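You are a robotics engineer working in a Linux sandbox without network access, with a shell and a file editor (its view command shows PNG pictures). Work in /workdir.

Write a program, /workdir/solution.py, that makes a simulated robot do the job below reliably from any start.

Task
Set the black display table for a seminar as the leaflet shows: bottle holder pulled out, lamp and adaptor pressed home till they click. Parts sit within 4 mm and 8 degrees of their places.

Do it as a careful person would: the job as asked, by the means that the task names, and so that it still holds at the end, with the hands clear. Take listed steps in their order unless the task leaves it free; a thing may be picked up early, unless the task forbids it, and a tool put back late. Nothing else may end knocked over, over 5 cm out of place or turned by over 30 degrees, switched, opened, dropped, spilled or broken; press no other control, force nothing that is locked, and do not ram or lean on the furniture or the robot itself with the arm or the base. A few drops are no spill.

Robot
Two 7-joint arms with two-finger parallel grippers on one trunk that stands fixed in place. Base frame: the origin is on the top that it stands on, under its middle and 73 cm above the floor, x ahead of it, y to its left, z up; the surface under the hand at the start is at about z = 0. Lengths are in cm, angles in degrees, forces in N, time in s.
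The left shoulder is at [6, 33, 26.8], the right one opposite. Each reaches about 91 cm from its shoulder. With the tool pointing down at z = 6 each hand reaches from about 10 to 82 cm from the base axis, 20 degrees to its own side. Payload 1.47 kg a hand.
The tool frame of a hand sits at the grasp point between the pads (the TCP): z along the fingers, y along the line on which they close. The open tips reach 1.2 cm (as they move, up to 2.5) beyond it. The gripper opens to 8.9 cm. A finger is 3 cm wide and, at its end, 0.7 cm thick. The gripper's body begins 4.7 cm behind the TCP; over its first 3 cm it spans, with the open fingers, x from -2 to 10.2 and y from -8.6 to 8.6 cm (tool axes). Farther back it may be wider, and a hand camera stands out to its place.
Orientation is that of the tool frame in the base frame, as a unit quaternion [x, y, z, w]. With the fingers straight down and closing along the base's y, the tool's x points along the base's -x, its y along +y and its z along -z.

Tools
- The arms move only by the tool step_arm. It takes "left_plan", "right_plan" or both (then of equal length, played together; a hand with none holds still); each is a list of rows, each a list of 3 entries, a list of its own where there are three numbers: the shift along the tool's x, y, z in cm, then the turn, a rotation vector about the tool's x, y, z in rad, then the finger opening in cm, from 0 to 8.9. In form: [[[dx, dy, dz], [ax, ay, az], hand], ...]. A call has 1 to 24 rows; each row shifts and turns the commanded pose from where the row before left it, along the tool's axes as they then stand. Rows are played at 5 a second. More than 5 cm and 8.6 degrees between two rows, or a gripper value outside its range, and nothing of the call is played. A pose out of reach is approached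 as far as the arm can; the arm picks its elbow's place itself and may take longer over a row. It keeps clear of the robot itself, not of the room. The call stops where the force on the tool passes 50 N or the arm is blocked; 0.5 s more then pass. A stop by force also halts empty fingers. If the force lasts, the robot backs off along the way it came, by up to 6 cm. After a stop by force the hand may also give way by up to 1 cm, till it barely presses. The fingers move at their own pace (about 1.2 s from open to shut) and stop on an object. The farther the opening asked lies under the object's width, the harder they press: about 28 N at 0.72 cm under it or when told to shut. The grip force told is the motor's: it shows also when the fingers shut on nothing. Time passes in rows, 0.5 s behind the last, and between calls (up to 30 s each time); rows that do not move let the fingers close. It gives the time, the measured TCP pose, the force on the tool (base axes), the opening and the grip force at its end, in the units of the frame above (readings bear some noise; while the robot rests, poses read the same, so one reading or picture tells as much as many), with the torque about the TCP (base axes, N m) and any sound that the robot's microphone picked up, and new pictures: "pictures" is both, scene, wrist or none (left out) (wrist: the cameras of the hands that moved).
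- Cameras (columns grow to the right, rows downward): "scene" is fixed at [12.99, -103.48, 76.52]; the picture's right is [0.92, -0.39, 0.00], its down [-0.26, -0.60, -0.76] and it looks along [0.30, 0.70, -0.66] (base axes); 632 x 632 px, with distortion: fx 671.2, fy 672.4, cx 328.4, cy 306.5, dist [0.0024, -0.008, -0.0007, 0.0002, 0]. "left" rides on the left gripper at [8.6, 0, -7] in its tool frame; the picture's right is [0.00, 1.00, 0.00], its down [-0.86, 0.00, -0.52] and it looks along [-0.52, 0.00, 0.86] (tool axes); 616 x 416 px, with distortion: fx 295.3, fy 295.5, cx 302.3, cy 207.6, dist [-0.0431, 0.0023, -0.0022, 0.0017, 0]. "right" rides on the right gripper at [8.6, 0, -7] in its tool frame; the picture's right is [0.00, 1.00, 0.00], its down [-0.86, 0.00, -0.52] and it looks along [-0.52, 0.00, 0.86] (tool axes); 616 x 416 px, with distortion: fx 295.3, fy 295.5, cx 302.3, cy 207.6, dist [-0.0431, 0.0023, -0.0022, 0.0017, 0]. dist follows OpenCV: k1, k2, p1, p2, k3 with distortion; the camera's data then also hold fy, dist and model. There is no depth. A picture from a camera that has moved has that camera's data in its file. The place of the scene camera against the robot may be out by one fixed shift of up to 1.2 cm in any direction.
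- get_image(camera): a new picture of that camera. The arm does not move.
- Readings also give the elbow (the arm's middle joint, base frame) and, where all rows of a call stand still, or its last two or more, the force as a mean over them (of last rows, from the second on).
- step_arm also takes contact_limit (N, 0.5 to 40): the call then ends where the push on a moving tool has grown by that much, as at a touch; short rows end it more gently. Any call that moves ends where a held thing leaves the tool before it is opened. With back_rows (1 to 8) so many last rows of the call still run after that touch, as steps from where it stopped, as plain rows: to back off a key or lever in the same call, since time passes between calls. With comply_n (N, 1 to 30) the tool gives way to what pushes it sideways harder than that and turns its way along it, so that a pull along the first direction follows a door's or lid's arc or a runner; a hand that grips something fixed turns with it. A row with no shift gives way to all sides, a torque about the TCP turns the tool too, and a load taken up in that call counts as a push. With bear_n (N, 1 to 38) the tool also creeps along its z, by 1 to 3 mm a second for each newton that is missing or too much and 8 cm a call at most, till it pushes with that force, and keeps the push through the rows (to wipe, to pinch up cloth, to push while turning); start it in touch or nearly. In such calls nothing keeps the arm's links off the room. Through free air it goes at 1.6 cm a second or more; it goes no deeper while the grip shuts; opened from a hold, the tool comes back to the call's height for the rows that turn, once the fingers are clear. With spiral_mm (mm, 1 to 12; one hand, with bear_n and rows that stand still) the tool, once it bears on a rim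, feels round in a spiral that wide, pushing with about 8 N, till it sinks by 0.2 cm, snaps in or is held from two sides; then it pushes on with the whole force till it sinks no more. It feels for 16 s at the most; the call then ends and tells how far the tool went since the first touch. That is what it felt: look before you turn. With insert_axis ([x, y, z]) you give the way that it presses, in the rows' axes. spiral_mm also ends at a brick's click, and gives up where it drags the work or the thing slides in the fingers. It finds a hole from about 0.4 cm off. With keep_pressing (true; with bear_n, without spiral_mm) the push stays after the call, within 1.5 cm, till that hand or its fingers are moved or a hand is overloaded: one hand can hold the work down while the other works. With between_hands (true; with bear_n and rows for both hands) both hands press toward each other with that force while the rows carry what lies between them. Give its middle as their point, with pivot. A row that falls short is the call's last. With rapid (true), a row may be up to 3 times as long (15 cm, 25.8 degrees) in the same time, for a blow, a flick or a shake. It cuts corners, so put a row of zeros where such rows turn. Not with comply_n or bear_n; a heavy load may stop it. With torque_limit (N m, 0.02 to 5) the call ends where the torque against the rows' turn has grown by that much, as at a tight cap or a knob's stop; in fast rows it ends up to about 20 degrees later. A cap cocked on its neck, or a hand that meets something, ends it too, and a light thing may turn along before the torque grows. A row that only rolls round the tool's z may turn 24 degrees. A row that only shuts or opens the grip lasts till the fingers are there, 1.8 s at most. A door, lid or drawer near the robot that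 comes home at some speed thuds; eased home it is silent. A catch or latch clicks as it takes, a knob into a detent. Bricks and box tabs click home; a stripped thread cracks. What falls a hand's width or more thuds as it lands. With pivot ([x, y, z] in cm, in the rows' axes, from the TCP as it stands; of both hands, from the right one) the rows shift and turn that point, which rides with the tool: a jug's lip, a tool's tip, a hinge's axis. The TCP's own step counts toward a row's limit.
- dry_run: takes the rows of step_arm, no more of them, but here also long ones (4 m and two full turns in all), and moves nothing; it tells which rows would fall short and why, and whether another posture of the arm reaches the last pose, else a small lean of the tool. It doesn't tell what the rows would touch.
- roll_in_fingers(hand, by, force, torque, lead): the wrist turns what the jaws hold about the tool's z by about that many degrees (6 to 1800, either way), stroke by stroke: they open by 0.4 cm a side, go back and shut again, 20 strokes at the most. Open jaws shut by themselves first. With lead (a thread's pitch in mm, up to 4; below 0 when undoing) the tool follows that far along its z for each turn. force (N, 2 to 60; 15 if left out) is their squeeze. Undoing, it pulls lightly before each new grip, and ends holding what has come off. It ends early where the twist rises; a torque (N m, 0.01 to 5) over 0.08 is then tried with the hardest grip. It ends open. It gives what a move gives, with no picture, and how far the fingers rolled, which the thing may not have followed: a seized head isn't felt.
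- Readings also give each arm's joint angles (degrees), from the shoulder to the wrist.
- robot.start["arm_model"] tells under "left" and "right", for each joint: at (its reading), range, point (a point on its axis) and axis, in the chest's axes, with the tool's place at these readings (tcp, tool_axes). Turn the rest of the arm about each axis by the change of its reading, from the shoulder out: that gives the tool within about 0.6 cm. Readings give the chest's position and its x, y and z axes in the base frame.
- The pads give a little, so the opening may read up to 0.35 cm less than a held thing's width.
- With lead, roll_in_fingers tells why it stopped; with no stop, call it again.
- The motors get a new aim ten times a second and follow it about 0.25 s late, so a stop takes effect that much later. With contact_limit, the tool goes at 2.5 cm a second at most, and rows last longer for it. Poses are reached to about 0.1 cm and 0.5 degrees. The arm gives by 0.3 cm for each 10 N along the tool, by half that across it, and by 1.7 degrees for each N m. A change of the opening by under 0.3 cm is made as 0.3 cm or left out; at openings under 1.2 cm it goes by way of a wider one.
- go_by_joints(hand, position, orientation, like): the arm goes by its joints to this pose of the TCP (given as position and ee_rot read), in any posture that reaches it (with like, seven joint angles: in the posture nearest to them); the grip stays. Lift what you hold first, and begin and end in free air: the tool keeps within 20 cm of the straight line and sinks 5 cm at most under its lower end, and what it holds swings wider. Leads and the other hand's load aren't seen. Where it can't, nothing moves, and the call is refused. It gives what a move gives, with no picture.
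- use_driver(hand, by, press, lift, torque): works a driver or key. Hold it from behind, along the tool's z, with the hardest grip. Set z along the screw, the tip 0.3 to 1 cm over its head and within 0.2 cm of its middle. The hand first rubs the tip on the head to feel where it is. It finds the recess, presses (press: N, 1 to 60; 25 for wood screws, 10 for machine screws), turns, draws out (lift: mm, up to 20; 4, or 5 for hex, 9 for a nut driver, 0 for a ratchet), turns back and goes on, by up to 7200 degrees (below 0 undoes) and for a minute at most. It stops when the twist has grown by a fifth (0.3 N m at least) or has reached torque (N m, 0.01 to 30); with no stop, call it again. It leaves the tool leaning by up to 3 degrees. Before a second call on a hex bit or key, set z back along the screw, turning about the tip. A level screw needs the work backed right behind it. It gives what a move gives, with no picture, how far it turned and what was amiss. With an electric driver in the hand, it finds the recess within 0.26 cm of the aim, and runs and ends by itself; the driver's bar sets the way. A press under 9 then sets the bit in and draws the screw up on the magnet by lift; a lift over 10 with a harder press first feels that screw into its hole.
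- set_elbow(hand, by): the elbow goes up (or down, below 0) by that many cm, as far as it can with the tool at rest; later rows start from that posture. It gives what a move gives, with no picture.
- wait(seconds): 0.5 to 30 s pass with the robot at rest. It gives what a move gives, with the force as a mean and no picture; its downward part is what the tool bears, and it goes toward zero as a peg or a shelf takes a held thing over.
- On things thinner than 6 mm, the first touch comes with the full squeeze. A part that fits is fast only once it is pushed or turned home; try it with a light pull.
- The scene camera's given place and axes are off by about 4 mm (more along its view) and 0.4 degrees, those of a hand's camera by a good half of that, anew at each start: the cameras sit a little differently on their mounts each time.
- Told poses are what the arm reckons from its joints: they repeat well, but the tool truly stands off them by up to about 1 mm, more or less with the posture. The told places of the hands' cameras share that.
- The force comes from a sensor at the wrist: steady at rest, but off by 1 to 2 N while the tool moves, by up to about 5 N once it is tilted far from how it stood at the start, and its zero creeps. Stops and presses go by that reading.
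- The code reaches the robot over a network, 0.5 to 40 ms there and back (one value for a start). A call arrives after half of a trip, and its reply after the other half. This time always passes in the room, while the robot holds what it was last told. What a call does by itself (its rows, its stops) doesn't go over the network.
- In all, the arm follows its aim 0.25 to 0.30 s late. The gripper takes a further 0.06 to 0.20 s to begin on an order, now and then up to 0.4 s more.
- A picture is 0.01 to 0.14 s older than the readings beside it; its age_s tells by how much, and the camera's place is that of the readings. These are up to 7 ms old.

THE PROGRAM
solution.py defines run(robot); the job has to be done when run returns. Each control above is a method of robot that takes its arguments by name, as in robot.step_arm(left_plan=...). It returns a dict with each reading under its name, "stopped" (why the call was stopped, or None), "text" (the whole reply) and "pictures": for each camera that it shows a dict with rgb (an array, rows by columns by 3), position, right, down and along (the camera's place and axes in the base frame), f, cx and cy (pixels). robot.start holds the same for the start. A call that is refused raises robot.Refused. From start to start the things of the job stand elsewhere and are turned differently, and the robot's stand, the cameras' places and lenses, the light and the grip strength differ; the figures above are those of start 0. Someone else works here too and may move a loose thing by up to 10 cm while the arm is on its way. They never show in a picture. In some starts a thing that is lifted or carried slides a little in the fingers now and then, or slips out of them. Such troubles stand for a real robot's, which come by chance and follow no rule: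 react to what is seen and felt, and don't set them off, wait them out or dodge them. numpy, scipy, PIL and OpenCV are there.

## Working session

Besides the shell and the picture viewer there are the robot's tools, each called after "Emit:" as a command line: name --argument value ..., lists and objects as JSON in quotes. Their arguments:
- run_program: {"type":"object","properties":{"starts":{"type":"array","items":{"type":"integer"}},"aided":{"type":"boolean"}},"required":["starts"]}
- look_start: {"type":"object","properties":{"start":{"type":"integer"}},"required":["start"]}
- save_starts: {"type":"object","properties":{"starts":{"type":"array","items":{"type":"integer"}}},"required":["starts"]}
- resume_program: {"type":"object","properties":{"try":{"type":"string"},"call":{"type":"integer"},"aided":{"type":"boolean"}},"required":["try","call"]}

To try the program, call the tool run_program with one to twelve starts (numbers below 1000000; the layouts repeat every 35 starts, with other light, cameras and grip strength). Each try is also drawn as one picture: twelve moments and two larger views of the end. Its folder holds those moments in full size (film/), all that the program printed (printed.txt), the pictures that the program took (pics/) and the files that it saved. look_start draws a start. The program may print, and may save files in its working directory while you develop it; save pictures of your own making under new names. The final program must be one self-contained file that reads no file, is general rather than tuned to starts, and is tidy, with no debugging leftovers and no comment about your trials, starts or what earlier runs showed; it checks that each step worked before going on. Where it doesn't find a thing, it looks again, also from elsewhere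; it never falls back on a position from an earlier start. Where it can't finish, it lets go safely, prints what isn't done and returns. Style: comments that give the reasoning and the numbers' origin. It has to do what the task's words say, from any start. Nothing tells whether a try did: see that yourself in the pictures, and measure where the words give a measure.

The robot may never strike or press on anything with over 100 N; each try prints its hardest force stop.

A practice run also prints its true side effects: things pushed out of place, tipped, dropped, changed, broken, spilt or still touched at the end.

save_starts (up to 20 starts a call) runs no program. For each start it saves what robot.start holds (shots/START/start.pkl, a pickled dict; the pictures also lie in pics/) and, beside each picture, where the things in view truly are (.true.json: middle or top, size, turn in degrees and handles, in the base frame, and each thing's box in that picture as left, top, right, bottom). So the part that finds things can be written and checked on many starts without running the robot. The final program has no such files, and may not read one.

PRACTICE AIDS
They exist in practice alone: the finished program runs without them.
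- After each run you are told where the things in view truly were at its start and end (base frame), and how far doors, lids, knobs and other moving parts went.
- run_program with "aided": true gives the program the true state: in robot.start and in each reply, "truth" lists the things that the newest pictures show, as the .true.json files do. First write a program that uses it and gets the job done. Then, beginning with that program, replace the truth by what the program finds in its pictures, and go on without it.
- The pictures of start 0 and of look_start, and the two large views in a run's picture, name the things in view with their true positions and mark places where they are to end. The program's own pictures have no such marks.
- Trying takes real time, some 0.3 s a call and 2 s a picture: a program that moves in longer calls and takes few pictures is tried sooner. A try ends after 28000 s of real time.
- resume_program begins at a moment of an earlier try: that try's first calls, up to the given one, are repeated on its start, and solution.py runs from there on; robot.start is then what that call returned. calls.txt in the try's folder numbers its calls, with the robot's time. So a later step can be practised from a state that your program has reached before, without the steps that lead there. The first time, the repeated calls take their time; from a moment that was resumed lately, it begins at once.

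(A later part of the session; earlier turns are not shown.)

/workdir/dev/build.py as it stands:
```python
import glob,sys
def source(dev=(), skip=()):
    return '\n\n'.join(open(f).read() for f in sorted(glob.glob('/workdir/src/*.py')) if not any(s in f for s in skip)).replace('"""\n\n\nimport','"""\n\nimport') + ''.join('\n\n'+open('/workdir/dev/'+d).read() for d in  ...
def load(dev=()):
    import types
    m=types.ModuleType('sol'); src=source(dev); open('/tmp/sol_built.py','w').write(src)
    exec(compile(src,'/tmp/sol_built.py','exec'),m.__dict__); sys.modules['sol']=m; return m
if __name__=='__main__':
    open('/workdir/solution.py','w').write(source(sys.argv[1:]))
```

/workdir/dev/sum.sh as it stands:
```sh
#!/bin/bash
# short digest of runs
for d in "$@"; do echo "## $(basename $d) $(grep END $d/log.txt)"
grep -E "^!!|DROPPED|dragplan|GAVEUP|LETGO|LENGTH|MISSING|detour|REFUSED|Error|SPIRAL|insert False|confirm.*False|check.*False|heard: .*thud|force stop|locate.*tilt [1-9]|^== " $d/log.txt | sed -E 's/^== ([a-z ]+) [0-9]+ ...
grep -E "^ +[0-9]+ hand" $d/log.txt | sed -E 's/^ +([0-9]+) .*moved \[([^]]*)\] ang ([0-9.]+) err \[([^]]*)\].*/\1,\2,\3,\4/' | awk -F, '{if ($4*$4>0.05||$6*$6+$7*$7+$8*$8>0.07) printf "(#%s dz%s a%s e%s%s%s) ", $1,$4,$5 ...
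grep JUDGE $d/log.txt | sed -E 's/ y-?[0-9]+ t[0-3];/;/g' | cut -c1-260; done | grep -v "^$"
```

```bash
cd /workdir; bash dev/sum.sh runs/035_*; sed -n '/== adaptor/,/== lamp post/p' runs/035_start487/log.txt | cut -c1-200
```

```text
## 035_start487 END 708.1 cpu 72.74
     56 locate adaptor 10 ([-4.9,7.4,1.5],'up',[0.0,1.0,-0.0]) err [0.05,-0.06,-0.0] yaw -1.6 tilt 90
=pen block sp =first marker =second marker =adaptor 
     detour adaptor (np.float64(8.9),[19.0,3.0,1.5])
sp =lamp post =lamp head sp == pull 324 =bottle =tablet =phone 
JUDGE bloc [9.9,6.9,6.9]; mark [10.0,8.6,11.4]; mark [9.9,5.3,11.4]; adap [10.4,-10.1,8.3]; post [9.9,-22.3,12.7]; head [10.0,-16.8,21.0]; bott [-4.2,18.4,9.5]; tabl [-0.8,-1.5,11.2] y90 t34; phon [-0.6,-18.4,11.5] y90 t32
## 035_start522 END 666.7 cpu 69.83
     51 locate adaptor 9 ([-5.0,7.5,1.5],'up',[-0.0,1.0,-0.0]) err [0.01,-0.07,-0.0] yaw -0.9 tilt 90
=pen block =first marker =second marker =adaptor 
     detour adaptor (np.float64(8.9),[19.0,3.0,1.5])
sp =lamp post =lamp head == pull 315 =bottle =tablet =phone 
JUDGE bloc [9.9,6.9,6.9]; mark [9.9,8.5,11.4]; mark [9.9,5.2,11.4]; adap [10.4,-10.1,8.3]; post [9.9,-22.3,12.7]; head [9.9,-16.8,21.0]; bott [-4.3,18.3,9.5]; tabl [-0.8,-1.5,11.3] y90 t34; phon [-0.6,-18.5,11.5] y90 t32
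## 035_start557 END 692.2 cpu 72.49
     55 locate adaptor 10 ([-5.0,7.4,1.5],'up',[0.0,1.0,-0.0]) err [0.05,-0.12,-0.0] yaw -1.0 tilt 90
=pen block =first marker =second marker sp =adaptor 
     detour adaptor (np.float64(8.9),[19.0,3.0,1.5])
sp =lamp post =lamp head sp == pull 318 =bottle =tablet =phone 
JUDGE bloc [9.9,6.9,6.9]; mark [9.8,8.5,11.4]; mark [9.9,5.2,11.4]; adap [10.4,-10.2,8.3]; post [9.9,-22.3,12.7]; head [9.9,-16.8,21.0]; bott [-4.1,18.2,9.5]; tabl [-0.8,-1.6,11.2] y90 t34; phon [-0.6,-18.5,11.5] y90 t32
== adaptor 174 308.3 cpu 49.4
  detour adaptor (np.float64(8.9), [19.0, 3.0, 1.5])
  plan adaptor right 9.32 width 4.4 tilt 30.0
  192 check adaptor True 0.83/82 err [0.05, -0.01, -0.0] yaw -0.1 tilt 90
  195 check adaptor True 0.82/79 err [0.06, -0.01, -0.0] yaw 0.6 tilt 90
  200 rest 0.76/82 moved [0.0, -0.07, 0.0] ang 0.0 err [-0.01, -0.01, -0.01] yaw 0.7 tilt 90
  208 hand 0.61/80 0.62 moved [0.0, 0.0, 0.0] ang 0.0 err [0.07, -0.04, -0.06] yaw 0.2 tilt 0
      shift [-0.01, 0.01, -0.0] 0.96/74
  211 hand 0.52/80 0.59 moved [0.0, 0.0, 0.0] ang 0.0 err [0.1, -0.02, -0.08] yaw -0.5 tilt 0
      shift [-0.18, 0.05, -0.0] 0.68/62
   # 213 step_arm 372.1 stopped in row 6 (right hand): TOUCH
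  215 hand 0.47/72 0.50 moved [0.0, 0.0, 0.0] ang 0.0 err [0.08, -0.08, -0.05] yaw 0.0 tilt 0
   # 216 step_arm 374.7 stopped in row 4 (right hand): TOUCH
   # 217 step_arm 378.4 the right tool went since the first touch: [-0.01, 0.0, -0.57] | stopped in row 2 (right hand): it sank and bears again, or is held from two sides; the commanded pose is now th
      SPIRAL [38.45, -41.98, 11.48]
   # 224 step_arm 383.5 heard: snap
  228 insert True off [0.08, -0.09, -0.12]
  232 confirm adaptor True 0.94/17 off 0.16 0.5 err [-0.12, -0.02, -0.11] yaw -0.4 tilt 0
== lamp post 232 391.3 cpu 58.46
```

```bash
cd /workdir && python3 dev/build.py && wc solution.py && sed -n 1,480p solution.py
```

```text
  2376  15764 126983 solution.py
"""Set the black display table for a seminar, in the order that its leaflet shows.

The pen block goes into its pocket and the two markers into the block. The adaptor,
the lamp post and the lamp head are pressed home till each clicks. The bottle holder
is pulled out and takes the bottle; the tablet and the phone go into their slots.

Both hand cameras first look round. Each thing is found by its colours, and its
outline is then fitted to the edges in all the pictures. For each step, the hand, the
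grip and the way with the most room are chosen against a model of the arms and the room.
A part is looked at again before it is taken, over its seat and after it is let go;
it is lowered by touch. What has been moved or has slipped is sought anew.
"""

import collections
import contextlib
import functools
import heapq
import itertools

import cv2
import numpy as np
from scipy.spatial.transform import Rotation

HANDS = ("left", "right")
UP = np.array([0.0, 0.0, 1.0])


class Trouble(Exception):
    """A step did not work; the message says what was seen or felt."""


class Blocked(Trouble):
    """The robot would not make a move, or did not get to its end."""


class Struck(Trouble):
    """The arm hit something in what was taken for free air."""


# ---------------------------------------------------------------------------
# Poses: 4 x 4 matrices, lengths in cm, angles in degrees unless named otherwise
# ---------------------------------------------------------------------------

def at(x=0.0, y=0.0, z=0.0):
    pose = np.eye(4)
    pose[:3, 3] = x, y, z
    return pose


def turn(axis, degrees):
    i, j = {"x": (1, 2), "y": (2, 0), "z": (0, 1)}[axis]
    c, s = np.cos(np.radians(degrees)), np.sin(np.radians(degrees))
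    pose = np.eye(4)
    pose[i, i], pose[i, j], pose[j, i], pose[j, j] = c, -s, s, c
    return pose


def flat(x, y, yaw, z=0.0):
    return at(x, y, z) @ turn("z", yaw)


def raised(pose, by, up=UP):
    return at(*by * up) @ pose


def twist(six):
    """The pose made of a shift (cm) and a rotation vector (rad)."""
    pose = at(*six[:3])
    pose[:3, :3] = cv2.Rodrigues(np.array(six[3:], float))[0]
    return pose


def rotation_vector(pose):
    return cv2.Rodrigues(np.ascontiguousarray(pose[:3, :3]))[0].ravel()


def inverse(pose):
    back = np.eye(4)
    back[:3, :3] = pose[:3, :3].T
    back[:3, 3] = -pose[:3, :3].T @ pose[:3, 3]
    return back


def carry(pose, points):
    return np.asarray(points, float) @ pose[:3, :3].T + pose[:3, 3]


def place_of(pose):
    return pose[:3, 3]


def yaw_of(pose):
    return np.degrees(np.arctan2(pose[1, 0], pose[0, 0]))


def level_frame(pose):
    """The upright frame at the pose whose x lies under the pose's x."""
    return flat(pose[0, 3], pose[1, 3], yaw_of(pose), pose[2, 3])


def length(vectors):
    return np.linalg.norm(vectors, axis=-1)


def unit(vectors):
    return vectors / np.maximum(length(vectors), 1e-9)[..., None]


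def gap(a, b):
    """Distance (cm) and angle (degrees) between two poses."""
    return length(place_of(a) - place_of(b)), np.degrees(length(rotation_vector(inverse(a) @ b)))


def between(a, b, share):
    """The pose that share of the way from a to b, along a straight line."""
    pose = a @ twist([0, 0, 0, *(share * rotation_vector(inverse(a) @ b))])
    pose[:3, 3] = place_of(a) + share * (place_of(b) - place_of(a))
    return pose


# Fingers straight down, closing along y, the hand's camera on the robot's side.
DOWN = turn("y", 180)


# ---------------------------------------------------------------------------
# Shapes: what a thing looks like (pieces, marks) and what room it takes (boxes)
# ---------------------------------------------------------------------------

def box_corners(low, high):
    return np.array(list(itertools.product(*zip(low, high))), float)


def ring(radius, z, x=0.0, y=0.0, count=24):
    angle = np.linspace(0, 2 * np.pi, count, endpoint=False)
    return np.column_stack([x + radius * np.cos(angle), y + radius * np.sin(angle), np.full(count, z)])


def oblong(x, y, z, deep, wide):
    """The corners of a level rectangle about (x, y), anticlockwise."""
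    return np.array([(x + i * deep / 2, y + j * wide / 2, z) for i, j in ((-1, -1), (1, -1), (1, 1), (-1, 1))])


def along(corners, spacing, closed=True):
    """Evenly spaced points on a polyline, with its direction there."""
    if closed:
        corners = np.vstack([corners, corners[:1]])
    legs = np.diff(corners, axis=0)
    ends = np.cumsum(length(legs))
    count = max(2, int(round(ends[-1] / spacing)))
    way = (np.arange(count) + 0.5) * ends[-1] / count
    leg = np.searchsorted(ends, way)
    directions = unit(legs[leg])
    return corners[leg + 1] - (ends[leg] - way)[:, None] * directions, directions


class Piece:
    """A convex piece of a thing: the hull of its corners."""

    def __init__(self, corners, paint=None):
        self.corners, self.paint = np.array(corners, float), paint

    @classmethod
    def box(cls, low, high, paint=None, radii=0.05):
        """A box whose edges are rounded, by one radius or by one for each axis."""
        ball = np.vstack([ring(np.cos(angle), np.sin(angle), count=16) for angle in np.radians(range(-90, 91, 30))])
        return cls(np.vstack([corner + ball * radii for corner in
                              box_corners(np.add(low, radii), np.subtract(high, radii))]), paint)

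    @classmethod
    def rod(cls, levels, paint=None, x=0.0):
        """A round, upright piece, given by pairs of radius and height."""
        return cls(np.vstack([ring(radius, z, x) for radius, z in levels]), paint)


class Mark:
    """A line on a face, anticlockwise about the face's normal; without a normal, a band
    round a rod. paint is the colour on its left, or 'light' or 'dark' if that side is
    just the lighter or darker one."""

    def __init__(self, corners, paint=None, normal=UP, closed=True):
        self.corners, self.paint = np.array(corners, float), paint
        self.normal, self.closed = normal, closed


class Lines:
    """Points on the lines that a camera sees of a shape, in the shape's frame."""

    def __init__(self, points, directions, outward, paints):
        self.points, self.directions, self.outward, self.paints = points, directions, outward, paints

    def only(self, keep):
        return Lines(self.points[keep], self.directions[keep], self.outward[keep], self.paints[keep])

    def __len__(self):
        return len(self.points)


class Shape:
    """faces are level Marks of one colour each, by which the thing is sought from above."""

    def __init__(self, pieces=(), marks=(), faces=(), spacing=0.3):
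        self.pieces, self.marks, self.faces, self.spacing = list(pieces), list(marks), faces, spacing
        self.middle = np.vstack([part.corners for part in self.pieces + self.marks]).mean(axis=0)

    def lines(self, eye):
        """The pieces' outlines and the marks that face the eye."""
        ahead = unit(self.middle - eye)
        across = unit(np.cross(ahead, np.eye(3)[np.argmin(np.abs(ahead))]))
        screen = np.array([across, np.cross(ahead, across)]).T

        def on_screen(points):
            return (points - eye) @ screen / np.maximum((points - eye) @ ahead, 0.5)[:, None]

        found, hulls = [], []
        for piece in self.pieces:
            order = cv2.convexHull(on_screen(piece.corners).astype(np.float32), returnPoints=False).ravel()
            points, directions = along(piece.corners[order], self.spacing)
            outward = unit(np.cross(directions, points - eye))
            outward *= np.sign(((points - piece.corners.mean(axis=0)) * outward).sum(axis=1))[:, None]
            found.append([points, directions, outward, piece.paint])
            hulls.append(on_screen(piece.corners[order]))
        # Where two pieces overlap in the picture, neither shows an outline.
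        for i, part in enumerate(found):
            spots = on_screen(part[0] + 0.1 * part[2])
            free = np.ones(len(spots), bool)
            for hull in hulls[:i] + hulls[i + 1:]:
                side, reach = np.roll(hull, -1, axis=0) - hull, spots[:, None] - hull
                free &= (side[:, 0] * reach[..., 1] - side[:, 1] * reach[..., 0] < 0).any(axis=1)
            part[:3] = [column[free] for column in part[:3]]
        for mark in self.marks:
            points, directions = along(mark.corners, self.spacing, mark.closed)
            normals = unit(points * [1, 1, 0]) if mark.normal is None else np.tile(mark.normal, (len(points), 1))
            facing = (unit(eye - points) * normals).sum(axis=1) > 0.25
            found.append([points[facing], directions[facing], np.cross(directions, normals)[facing], mark.paint])
        return Lines(*(np.vstack([part[i] for part in found]) for i in range(3)),
                     np.concatenate([np.full(len(part[0]), part[3] or "", "U8") for part in found]))

    def faces_lying(self, turned, paints):
        """The faces that it shows to the sky when it is turned so; paints has its pieces' colours."""
        faces = []
        for paint in dict.fromkeys(paints):
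            corners = carry(turned, np.vstack([piece.corners for piece, own in zip(self.pieces, paints) if own == paint]))
            rim = cv2.convexHull(corners[:, :2].astype(np.float32))[:, 0]
            faces.append(Mark(np.column_stack([rim, np.full(len(rim), 0.7 * corners[:, 2].max())]), paint))
        return faces


class Box:
    """A box from low to high in the frame pose, its upright edges rounded by corner."""

    def __init__(self, low, high, corner=0.0, pose=np.eye(4)):
        self.low, self.high = np.array(low, float), np.array(high, float)
        self.corner, self.pose = corner, pose

    def placed(self, pose):
        return Box(self.low, self.high, self.corner, pose @ self.pose)

    @property
    def corners(self):
        return carry(self.pose, box_corners(self.low, self.high))

    def hides(self, eye, points, margin=0.0):
        """Which of the points lie behind this box, seen from the eye."""
        back = inverse(self.pose)
        start = carry(back, eye)
        ray = carry(back, points) - start
        ray[np.abs(ray) < 1e-9] = 1e-9
        one, other = (self.low - margin - start) / ray, (self.high + margin - start) / ray
        enter, leave = np.minimum(one, other).max(axis=1), np.maximum(one, other).min(axis=1)
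        return (enter < leave) & (leave > 0) & (enter < 1 - (0.05 + 2 * margin) / length(ray))

    def spheres(self):
        """The box filled with spheres, for a thing that the hand carries."""
        size = self.high - self.low
        radius = max(min(size.min() / 2, 0.8), min(self.corner, size.min() / 2))
        steps = [np.linspace(low + radius, high - radius, int(np.ceil((high - low - 2 * radius) / 1.5 - 1e-6)) + 1)
                 for low, high in zip(self.low, self.high)]
        centres = carry(self.pose, list(itertools.product(*steps)))
        return np.column_stack([centres, np.full(len(centres), radius)])


def beyond(a, b):
    """The distance from a square corner, of a point that lies a and b outside its two sides."""
    return np.sqrt(np.maximum(a, 0) ** 2 + np.maximum(b, 0) ** 2) + np.minimum(np.maximum(a, b), 0)


class Obstacles:
    """Boxes, stacked so that many spheres can be tested against them at once."""

    def __init__(self, boxes):
        backs = np.array([at(*-(box.low + box.high) / 2) @ inverse(box.pose) for box in boxes])
        self.turns, self.shifts = backs[:, :3, :3].transpose(1, 2, 0).copy(), backs[:, :3, 3].T[:, None]
        self.corners = np.array([box.corner for box in boxes])
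        self.halves = np.array([(box.high - box.low) / 2 - [box.corner, box.corner, 0] for box in boxes]).T[:, None]

    def clearances(self, spheres):
        """Each sphere's distance from each box; below 0 inside."""
        spheres = spheres.reshape(-1, 4)
        x, y, z = np.abs(spheres[:, :3] @ self.turns + self.shifts) - self.halves
        return beyond(beyond(x, y) - self.corners, z) - spheres[:, 3:]


# ---------------------------------------------------------------------------
# Pictures
# ---------------------------------------------------------------------------

def step_up(value, low, high):
    return np.clip((value - low) / (high - low), 0, 1)


def paint_map(rgb, paint):
    """How well each pixel matches a colour, 0 to 1; rgb is balanced so that the white
    socket plate reads 200. Log ratios hold in light and shade alike. Each limit lies
    between the part's own ratio and the worktop's: green - red -0.11, green - blue 0.19."""
    red, green, blue = np.moveaxis(np.log(rgb + 6.0), -1, 0)
    if paint == "green":
        return step_up(green - red, -0.09, -0.02) * step_up(green - blue, 0.28, 0.5)
    if paint == "blue":
        return step_up(green - red, 0.05, 0.22) * step_up(blue - green, 0.12, 0.27)
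    if paint == "purple":
        return step_up(red - green, 0.05, 0.18) * step_up(blue - green, 0.15, 0.5)
    if paint == "teal":
        return step_up(green - red, 0.3, 0.5) * step_up(blue - green, 0.25, 0.12)
    if paint == "red":
        return step_up(red - green, 0.14, 0.24) * step_up(np.abs(green - blue), 0.16, 0.07)
    if paint == "timber":
        return step_up(red - green, 0.14, 0.18) * step_up(green - blue, 0.18, 0.26)
    if paint == "cream":
        return step_up(green - red, -0.11, -0.07) * step_up(np.abs(green - blue - 0.2), 0.13, 0.07)
    if paint == "water":
        return step_up(blue - red, 0.05, 0.2)
    if paint == "white":
        return step_up(np.hypot(red - green, green - blue), 0.17, 0.07) * step_up(green, 4.3, 4.8)
    return step_up(green, 4.7, 4.25)  # black


def pick(image, pixels):
    """The image's values at sub-pixel places of any shape."""
    spots = pixels.reshape(-1, 2).astype(np.float32)
    # OpenCV takes maps of fewer than 32767 columns only.
    padded = np.resize(spots, (-(-len(spots) // 1024), 1024, 2))
    values = cv2.remap(image, padded, None, cv2.INTER_LINEAR, borderMode=cv2.BORDER_REPLICATE)
    return values.reshape(-1, *image.shape[2:])[:len(spots)].reshape(*pixels.shape[:-1], *image.shape[2:])


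class Camera:
    """What is learned about one camera: the error of its mount and its colour cast."""

    def __init__(self):
        self.error = np.eye(4)
        self.gain = None


def finger_boxes(opening):
    """The fingers and their links as they hide things from the hand's camera."""
    half, tip = opening / 2, tip_reach(opening)
    boxes = []
    for side in (np.eye(4), turn("z", 180)):
        boxes += [Box((-1.7, half, tip - 1.4), (1.7, half + 0.85, tip + 0.12), pose=side),
                  Box((-1.75, half, tip - 4.0), (1.75, half + 1.45, tip - 1.1), pose=side),
                  Box((-1.9, half, -9), (1.9, half + 5, tip - 3.2), pose=side)]
    return boxes + [Box((-3.5, -5.4, -15), (3.0, 5.4, -4.2))]


class Shot:
    """One picture of a hand's camera. The fingers and the robot's body hide part of it."""

    def __init__(self, picture, camera, tool, opening, body):
        self.camera, self.tool = camera, tool
        self.raw = picture["rgb"]
        self.focal = np.array([picture["f"], picture.get("fy", picture["f"])])
        self.centre = np.array([picture["cx"], picture["cy"]])
        self.dist = np.array(picture.get("dist", np.zeros(5)), float)
        self.told = at(*picture["position"])
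        self.told[:3, :3] = Rotation.from_matrix(
            np.column_stack([picture["right"], picture["down"], picture["along"]])).as_matrix()
        self.own = [box.placed(tool) for box in finger_boxes(opening)]
        self.smooth = cv2.GaussianBlur(self.raw.astype(np.float32), (0, 0), 0.6)
        self.maps = {}
        if camera.gain is None:
            # Till the socket plate has been seen, the palest things stand in for it.
            pixels = self.smooth.reshape(-1, 3)
            palest = pixels.min(axis=1)
            camera.gain = 200 / np.median(pixels[palest >= np.percentile(palest, 88)], axis=0)
        # The picture's corners lie 52 degrees off its middle.
        centres = body[:, :3] - self.eye
        self.body = body[centres @ self.pose[:3, 2] + body[:, 3] > 0.6 * length(centres)]

    @property
    def pose(self):
        return self.told @ self.camera.error

    @property
    def eye(self):
        return place_of(self.pose)

    def painted(self, paint):
        key = (paint, *self.camera.gain)
        if key not in self.maps:
            self.maps[key] = paint_map(self.smooth * self.camera.gain, paint).astype(np.float32)
        return self.maps[key]

    def project(self, points):
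        local = carry(inverse(self.pose), points)
        # Far outside the picture the lens model folds back, so such rays are clipped.
        x, y = np.moveaxis(np.clip(local[..., :2] / np.maximum(local[..., 2:], 0.1), -1.8, 1.8), -1, 0)
        k1, k2, p1, p2, k3 = self.dist
        r2 = x * x + y * y
        radial = 1 + r2 * (k1 + r2 * (k2 + r2 * k3))
        return self.centre + self.focal * np.stack([x * radial + 2 * p1 * x * y + p2 * (r2 + 2 * x * x),
                                                    y * radial + 2 * p2 * x * y + p1 * (r2 + 2 * y * y)], axis=-1)

    def sees(self, points, boxes=(), border=4):
        """Which points are in the picture and not behind the fingers or the boxes."""
        points = np.atleast_2d(points)
        pixels = self.project(points)
        seen = ((pixels > border) & (pixels < np.array(self.raw.shape[1::-1]) - 1 - border)).all(axis=1)
        seen &= (points - self.eye) @ self.pose[:3, 2] > 2
        for box, margin in [(box, 0.0) for box in self.own] + [(box, 0.15) for box in boxes]:
            seen[seen] = ~box.hides(self.eye, points[seen], margin)
        rays, centres = points[seen] - self.eye, self.body[:, :3] - self.eye
        ahead = unit(rays) @ centres.T
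        seen[seen] = ~((ahead > 0) & (ahead < length(rays)[:, None])
                       & ((centres ** 2).sum(axis=1) - ahead ** 2 < self.body[:, 3] ** 2)).any(axis=1)
        return seen

    def lines(self, shape, pose, boxes):
        """The lines of the shape that this picture should show."""
        lines = shape.lines(carry(inverse(pose), self.eye))
        if not len(lines):
            return lines
        return lines.only(self.sees(carry(pose, lines.points + 0.02 * lines.outward), boxes))

    def draw(self, lines, pose):
        """The lines' pixels, and unit vectors across them that point outward."""
        pixels = self.project(carry(pose, lines.points))
        onward = unit(self.project(carry(pose, lines.points + 0.02 * lines.directions)) - pixels)
        across = onward[:, ::-1] * [1, -1]
        outward = self.project(carry(pose, lines.points + 0.02 * lines.outward)) - pixels
        return pixels, across * np.where((across * outward).sum(axis=1) < 0, -1, 1)[:, None]

    def edge_strength(self, pixels, across, paints, reach):
        """Offsets across each line (pixels), and how much each looks like its edge."""
        offsets = np.arange(-reach - 2, reach + 2.1, 0.5)
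        spots = pixels[:, None] + offsets[:, None] * across[:, None]
        sideways = 1.2 * across[:, None, ::-1] * [1, -1]
        colour = sum(pick(self.smooth, spots + k * sideways) for k in (-1, 0, 1)) / 3
        change = colour[:, 5:-3] - colour[:, 3:-5]
        # Contrast counts against the brightness there; 25 levels keep grain in the dark down.
        strength = length(change) / (length(colour[:, 1:-7] + colour[:, 7:-1]) / 2 + 25)
        for paint in set(paints) - {""}:
            rows = paints == paint
            if paint in ("light", "dark"):
                strength[rows] *= (change[rows].sum(axis=-1) < 0) == (paint == "light")
            else:
                match = pick(self.painted(paint), spots[rows])
                strength[rows] *= 0.25 + 0.75 * np.clip(match[:, :-8] - match[:, 8:], 0, 1)
        return offsets[4:-4], strength

    def edges(self, pixels, across, paints, reach):
        """The best edge within reach across each line: its offset, and a weight 0 to 1."""
        offsets, strength = self.edge_strength(pixels, across, paints, reach + 0.5)
        before, middle, after = strength[:, :-2], strength[:, 1:-1], strength[:, 2:]
        offsets = offsets[1:-1]
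        merit = np.sqrt(middle) * (middle >= before) * (middle > after) * np.exp(-0.5 * (offsets / reach) ** 2)
        best = (np.arange(len(pixels)), merit.argmax(axis=1))
        bend = np.minimum(before[best] - 2 * middle[best] + after[best], -1e-9)
        offset = offsets[best[1]] + 0.25 * np.clip((before[best] - after[best]) / bend, -1, 1)
        return offset, (merit[best] > 0) * step_up(middle[best], 0.015, 0.07)

    def slopes(self, points, across):
        """Pixels across each line for a cm along each base axis."""
        pixels = self.project(points)
        return np.column_stack([((self.project(points + 0.01 * axis) - pixels) * across).sum(axis=1) * 100
                                for axis in np.eye(3)])


# ---------------------------------------------------------------------------
# Finding shapes in pictures, and fitting them to the edges there
# ---------------------------------------------------------------------------
```

```bash
cd /workdir && cat src/35_fitting.py; python3 -m pyflakes solution.py 2>&1 | head; grep -n -i -E "start [0-9]|trial|debug|earlier run|truth|TODO|pickle|open\(" solution.py | head; awk 'length>130' solution.py | wc -l
```

```text
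# ---------------------------------------------------------------------------
# Finding shapes in pictures, and fitting them to the edges there
# ---------------------------------------------------------------------------

# support is the share of the shape's visible lines that lie on edges of the right
# colour, and count how many points of them are visible.
Fit = collections.namedtuple("Fit", "pose support count")
Trace = collections.namedtuple("Trace", "shot points pixels across paints slopes")


def spread(x=0.0, y=0.0, z=0.0, roll=0.0, pitch=0.0, yaw=0.0):
    """How far a pose may be off (one standard deviation), in cm and rad."""
    return np.maximum([x, y, z, *np.radians([roll, pitch, yaw])], 1e-5)


def traces(shape, pose, shots, boxes):
    """The shape's lines in each of the pictures that shows some."""
    for shot in shots:
        lines = shot.lines(shape, pose, boxes)
        if len(lines) > 3:
            points, (pixels, across) = carry(pose, lines.points), shot.draw(lines, pose)
            yield Trace(shot, points, pixels, across, lines.paints, shot.slopes(points, across))


def lever(trace, frame):
    """Pixels across each line for each cm and rad by which it moves in that frame."""
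    local, slopes = carry(inverse(frame), trace.points), trace.slopes @ frame[:3, :3]
    return np.hstack([slopes, np.cross(local, slopes)])


def nearest_edges(trace, reach):
    """The offsets and weights of the edges within reach cm, or 2 pixels, of the lines."""
    pixels = np.ceil(max(2.0, reach * np.median(length(trace.slopes))))
    return trace.shot.edges(trace.pixels, trace.across, trace.paints, pixels)


def robust_step(levers, offsets, weights, moved, spreads, wider=()):
    """The least squares step onto the edges, with outliers given less and less say.
    The scales are in pixels."""
    step = np.zeros(len(moved))
    for scale in (*wider, 3.0, 1.5, 1.0, 0.7, 0.7):
        weighted = levers.T * (weights / (1 + ((offsets - levers @ step) / scale) ** 2))
        step = np.linalg.solve(weighted @ levers + np.diag(spreads ** -2), weighted @ offsets - moved / spreads ** 2)
    return step


def best_leap(seen, frame, spreads):
    """Of many motions within the spreads, the one that puts most lines on edges.
    This keeps a fit from settling on the nearest edge when that is the wrong one."""
    motions = np.random.default_rng(0).standard_normal((1500, 6)) * np.linspace(0, 1.3, 1500)[:, None] ** 0.3
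    merit, count = np.zeros(len(motions)), 0
    for trace in seen:
        shifts = (motions * spreads) @ lever(trace, frame).T
        reach = np.ceil(min(40.0, np.percentile(np.abs(shifts), 99) + 2))
        strength = step_up(trace.shot.edge_strength(trace.pixels, trace.across, trace.paints, reach)[1], 0.015, 0.15)
        blur = 1.5 + reach / 10
        strength = np.pad(cv2.GaussianBlur(strength.astype(np.float32), (31, 1), blur), ((0, 0), (1, 1)))
        columns = np.clip(np.round(2 * (shifts + reach)).astype(int) + 1, 0, strength.shape[1] - 1)
        merit += strength[np.arange(len(strength)), columns].sum(axis=1)
        count += len(strength)
    return motions[np.argmax(merit / max(count, 1) - 0.002 * (motions ** 2).sum(axis=1))] * spreads


def fit(shape, pose, shots, boxes, spreads, frame=None, leaps=1):
    """Fit the shape to the pictures' edges, starting from pose. The spreads are in frame,
    else along the base's axes at the shape's middle. The boxes hide what is behind them."""
    frame = at(*carry(pose, shape.middle)) if frame is None else frame
    moved, start = np.zeros(6), inverse(frame) @ pose
    for stage, reach in enumerate([None] * leaps + [0.3, 0.15, 0.1]):
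        here = frame @ twist(moved)
        seen = list(traces(shape, here @ start, shots, boxes))
        if not seen:
            return Fit(pose, 0.0, 0)
        pivot = at(*place_of(here) - place_of(frame)) @ frame
        if reach is None:
            moved += best_leap(seen, pivot, spreads / 2 ** stage)
        else:
            offsets, weights = np.hstack([nearest_edges(trace, reach) for trace in seen])
            levers = np.vstack([lever(trace, pivot) for trace in seen])
            step = robust_step(levers, offsets, weights, moved, spreads)
            moved += step
    # An edge counts if it lies within a pixel and a half, or within a millimetre.
    near = np.abs(offsets - levers @ step) < np.maximum(1.5, 0.1 * length(levers[:, :3]))
    painted = np.concatenate([paint_inside(trace) for trace in seen])
    return Fit(frame @ twist(moved) @ start, float((weights * near * painted).mean()), len(weights))


def paint_inside(trace):
    """How well the colour just inside each line matches; 1 where it has no colour."""
    match = np.ones(len(trace.points))
    for paint in set(trace.paints) - {"", "light", "dark"}:
        rows = trace.paints == paint
        match[rows] = pick(trace.shot.painted(paint), (trace.pixels - 2.5 * trace.across)[rows])
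    return 0.3 + 0.7 * match


def edges_alone(trace, shape, pose, boxes):
    """The lines' offsets and weights by a wide fit to the trace's picture alone."""
    found = fit(shape, pose, [trace.shot], boxes, spread(1, 1, yaw=1.5), leaps=3)
    pixels = trace.shot.project(carry(found.pose @ inverse(pose), trace.points))
    return ((pixels - trace.pixels) * trace.across).sum(axis=1), np.full(len(pixels), step_up(found.support, 0.5, 0.9))


def calibrate(shape, pose, shots, boxes):
    """Fit the cameras' mounts and the place of a shape that stands level, together.
    Seen from all sides, an error of the one cannot pass for an error of the other."""
    cameras = list(dict.fromkeys(shot.camera for shot in shots))
    spreads = np.concatenate([spread(1, 1, yaw=2)] + [spread(0.3, 0.3, 0.3, 0.4, 0.4, 0.4)] * len(cameras))
    moved, start = np.zeros(len(spreads)), pose
    # A mount's error counts double between opposite views, and the nearest edge may then be
    # the wrong one. So the first step goes by where each picture alone shows the shape.
    for reach in (None, 0.3, 0.2, 0.15, 0.1):
        levers, edges = [], []
        for trace in traces(shape, pose, shots, boxes):
            levers.append(np.hstack([lever(trace, pose)] + [
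                -lever(trace, trace.shot.pose) * (camera is trace.shot.camera) for camera in cameras]))
            edges.append(nearest_edges(trace, reach) if reach else edges_alone(trace, shape, pose, boxes))
        moved += robust_step(np.vstack(levers), *np.hstack(edges), moved, spreads, [] if reach else [30, 10, 5])
        pose = start @ twist(moved[:6])
        for camera, error in zip(cameras, moved[6:].reshape(-1, 6)):
            camera.error = twist(error)
    return pose


def agreement(paint, points, shots, boxes):
    """How well the pictures that show each point agree that it has this colour."""
    votes, views = np.zeros(len(points)), np.zeros(len(points))
    for shot in shots:
        seen = shot.sees(points, boxes)
        if seen.any():
            votes[seen] += pick(shot.painted(paint), shot.project(points[seen]))
            views += seen
    # A place that few pictures show says little either way.
    return (votes + 0.1) / (views + 0.5)


def stencil(corners, cell):
    """Weights that give the mean inside a level outline less the mean just around it."""
    half = int(length(corners[:, :2]).max() / cell) + 5
    inside = np.zeros((2 * half + 1, 2 * half + 1), np.uint8)
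    cv2.fillConvexPoly(inside, np.round((corners[:, 1::-1] / cell + half) * 16).astype(np.int32), 1, shift=4)
    around = cv2.dilate(inside, np.ones((9, 9), np.uint8)) - inside
    return inside / inside.sum() - around / around.sum()


def sightings(faces, yaws, area, level, shots, boxes):
    """The likeliest level poses, at that height and within the Box area, for a thing with
    these faces; each with its merit, 0 to 1. The pictures are laid over each other at the height of each face:
    there alone they agree on that face's colour, and its outline is sought in that."""
    cell = max(0.25, min(np.ptp(face.corners[:, :2], axis=0).min() for face in faces) / 20)
    grid = np.stack(np.meshgrid(*(np.arange(area.low[i], area.high[i], cell) for i in (0, 1)), level,
                                indexing="ij"), axis=-1)[:, :, 0]
    merits = 0
    for face in faces:
        points = carry(area.pose, grid.reshape(-1, 3)) + face.corners[0, 2] * UP
        agreed = agreement(face.paint, points, shots, boxes).reshape(grid.shape[:2])
        merits += np.array([cv2.filter2D(agreed, -1, stencil(carry(turn("z", yaw), face.corners), cell))
                            for yaw in yaws]) / len(faces)
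    merit, turned, found = merits.max(axis=0), merits.argmax(axis=0), []
    while len(found) < 4 and merit.max() > 0.25:
        best = np.unravel_index(merit.argmax(), merit.shape)
        found.append((area.pose @ flat(*grid[best][:2], yaws[turned[best]], level), merit[best]))
        merit[length(grid - grid[best]) < 2.5] = 0
    return found
python3.13: No module named pyflakes
1616:    def shifts_to_open(self, part, obstacles):
1637:        shifts = self.shifts_to_open(part, obstacles)[:24:3] if np.ptp(corners[:, 2]) < TOP else []
3
```

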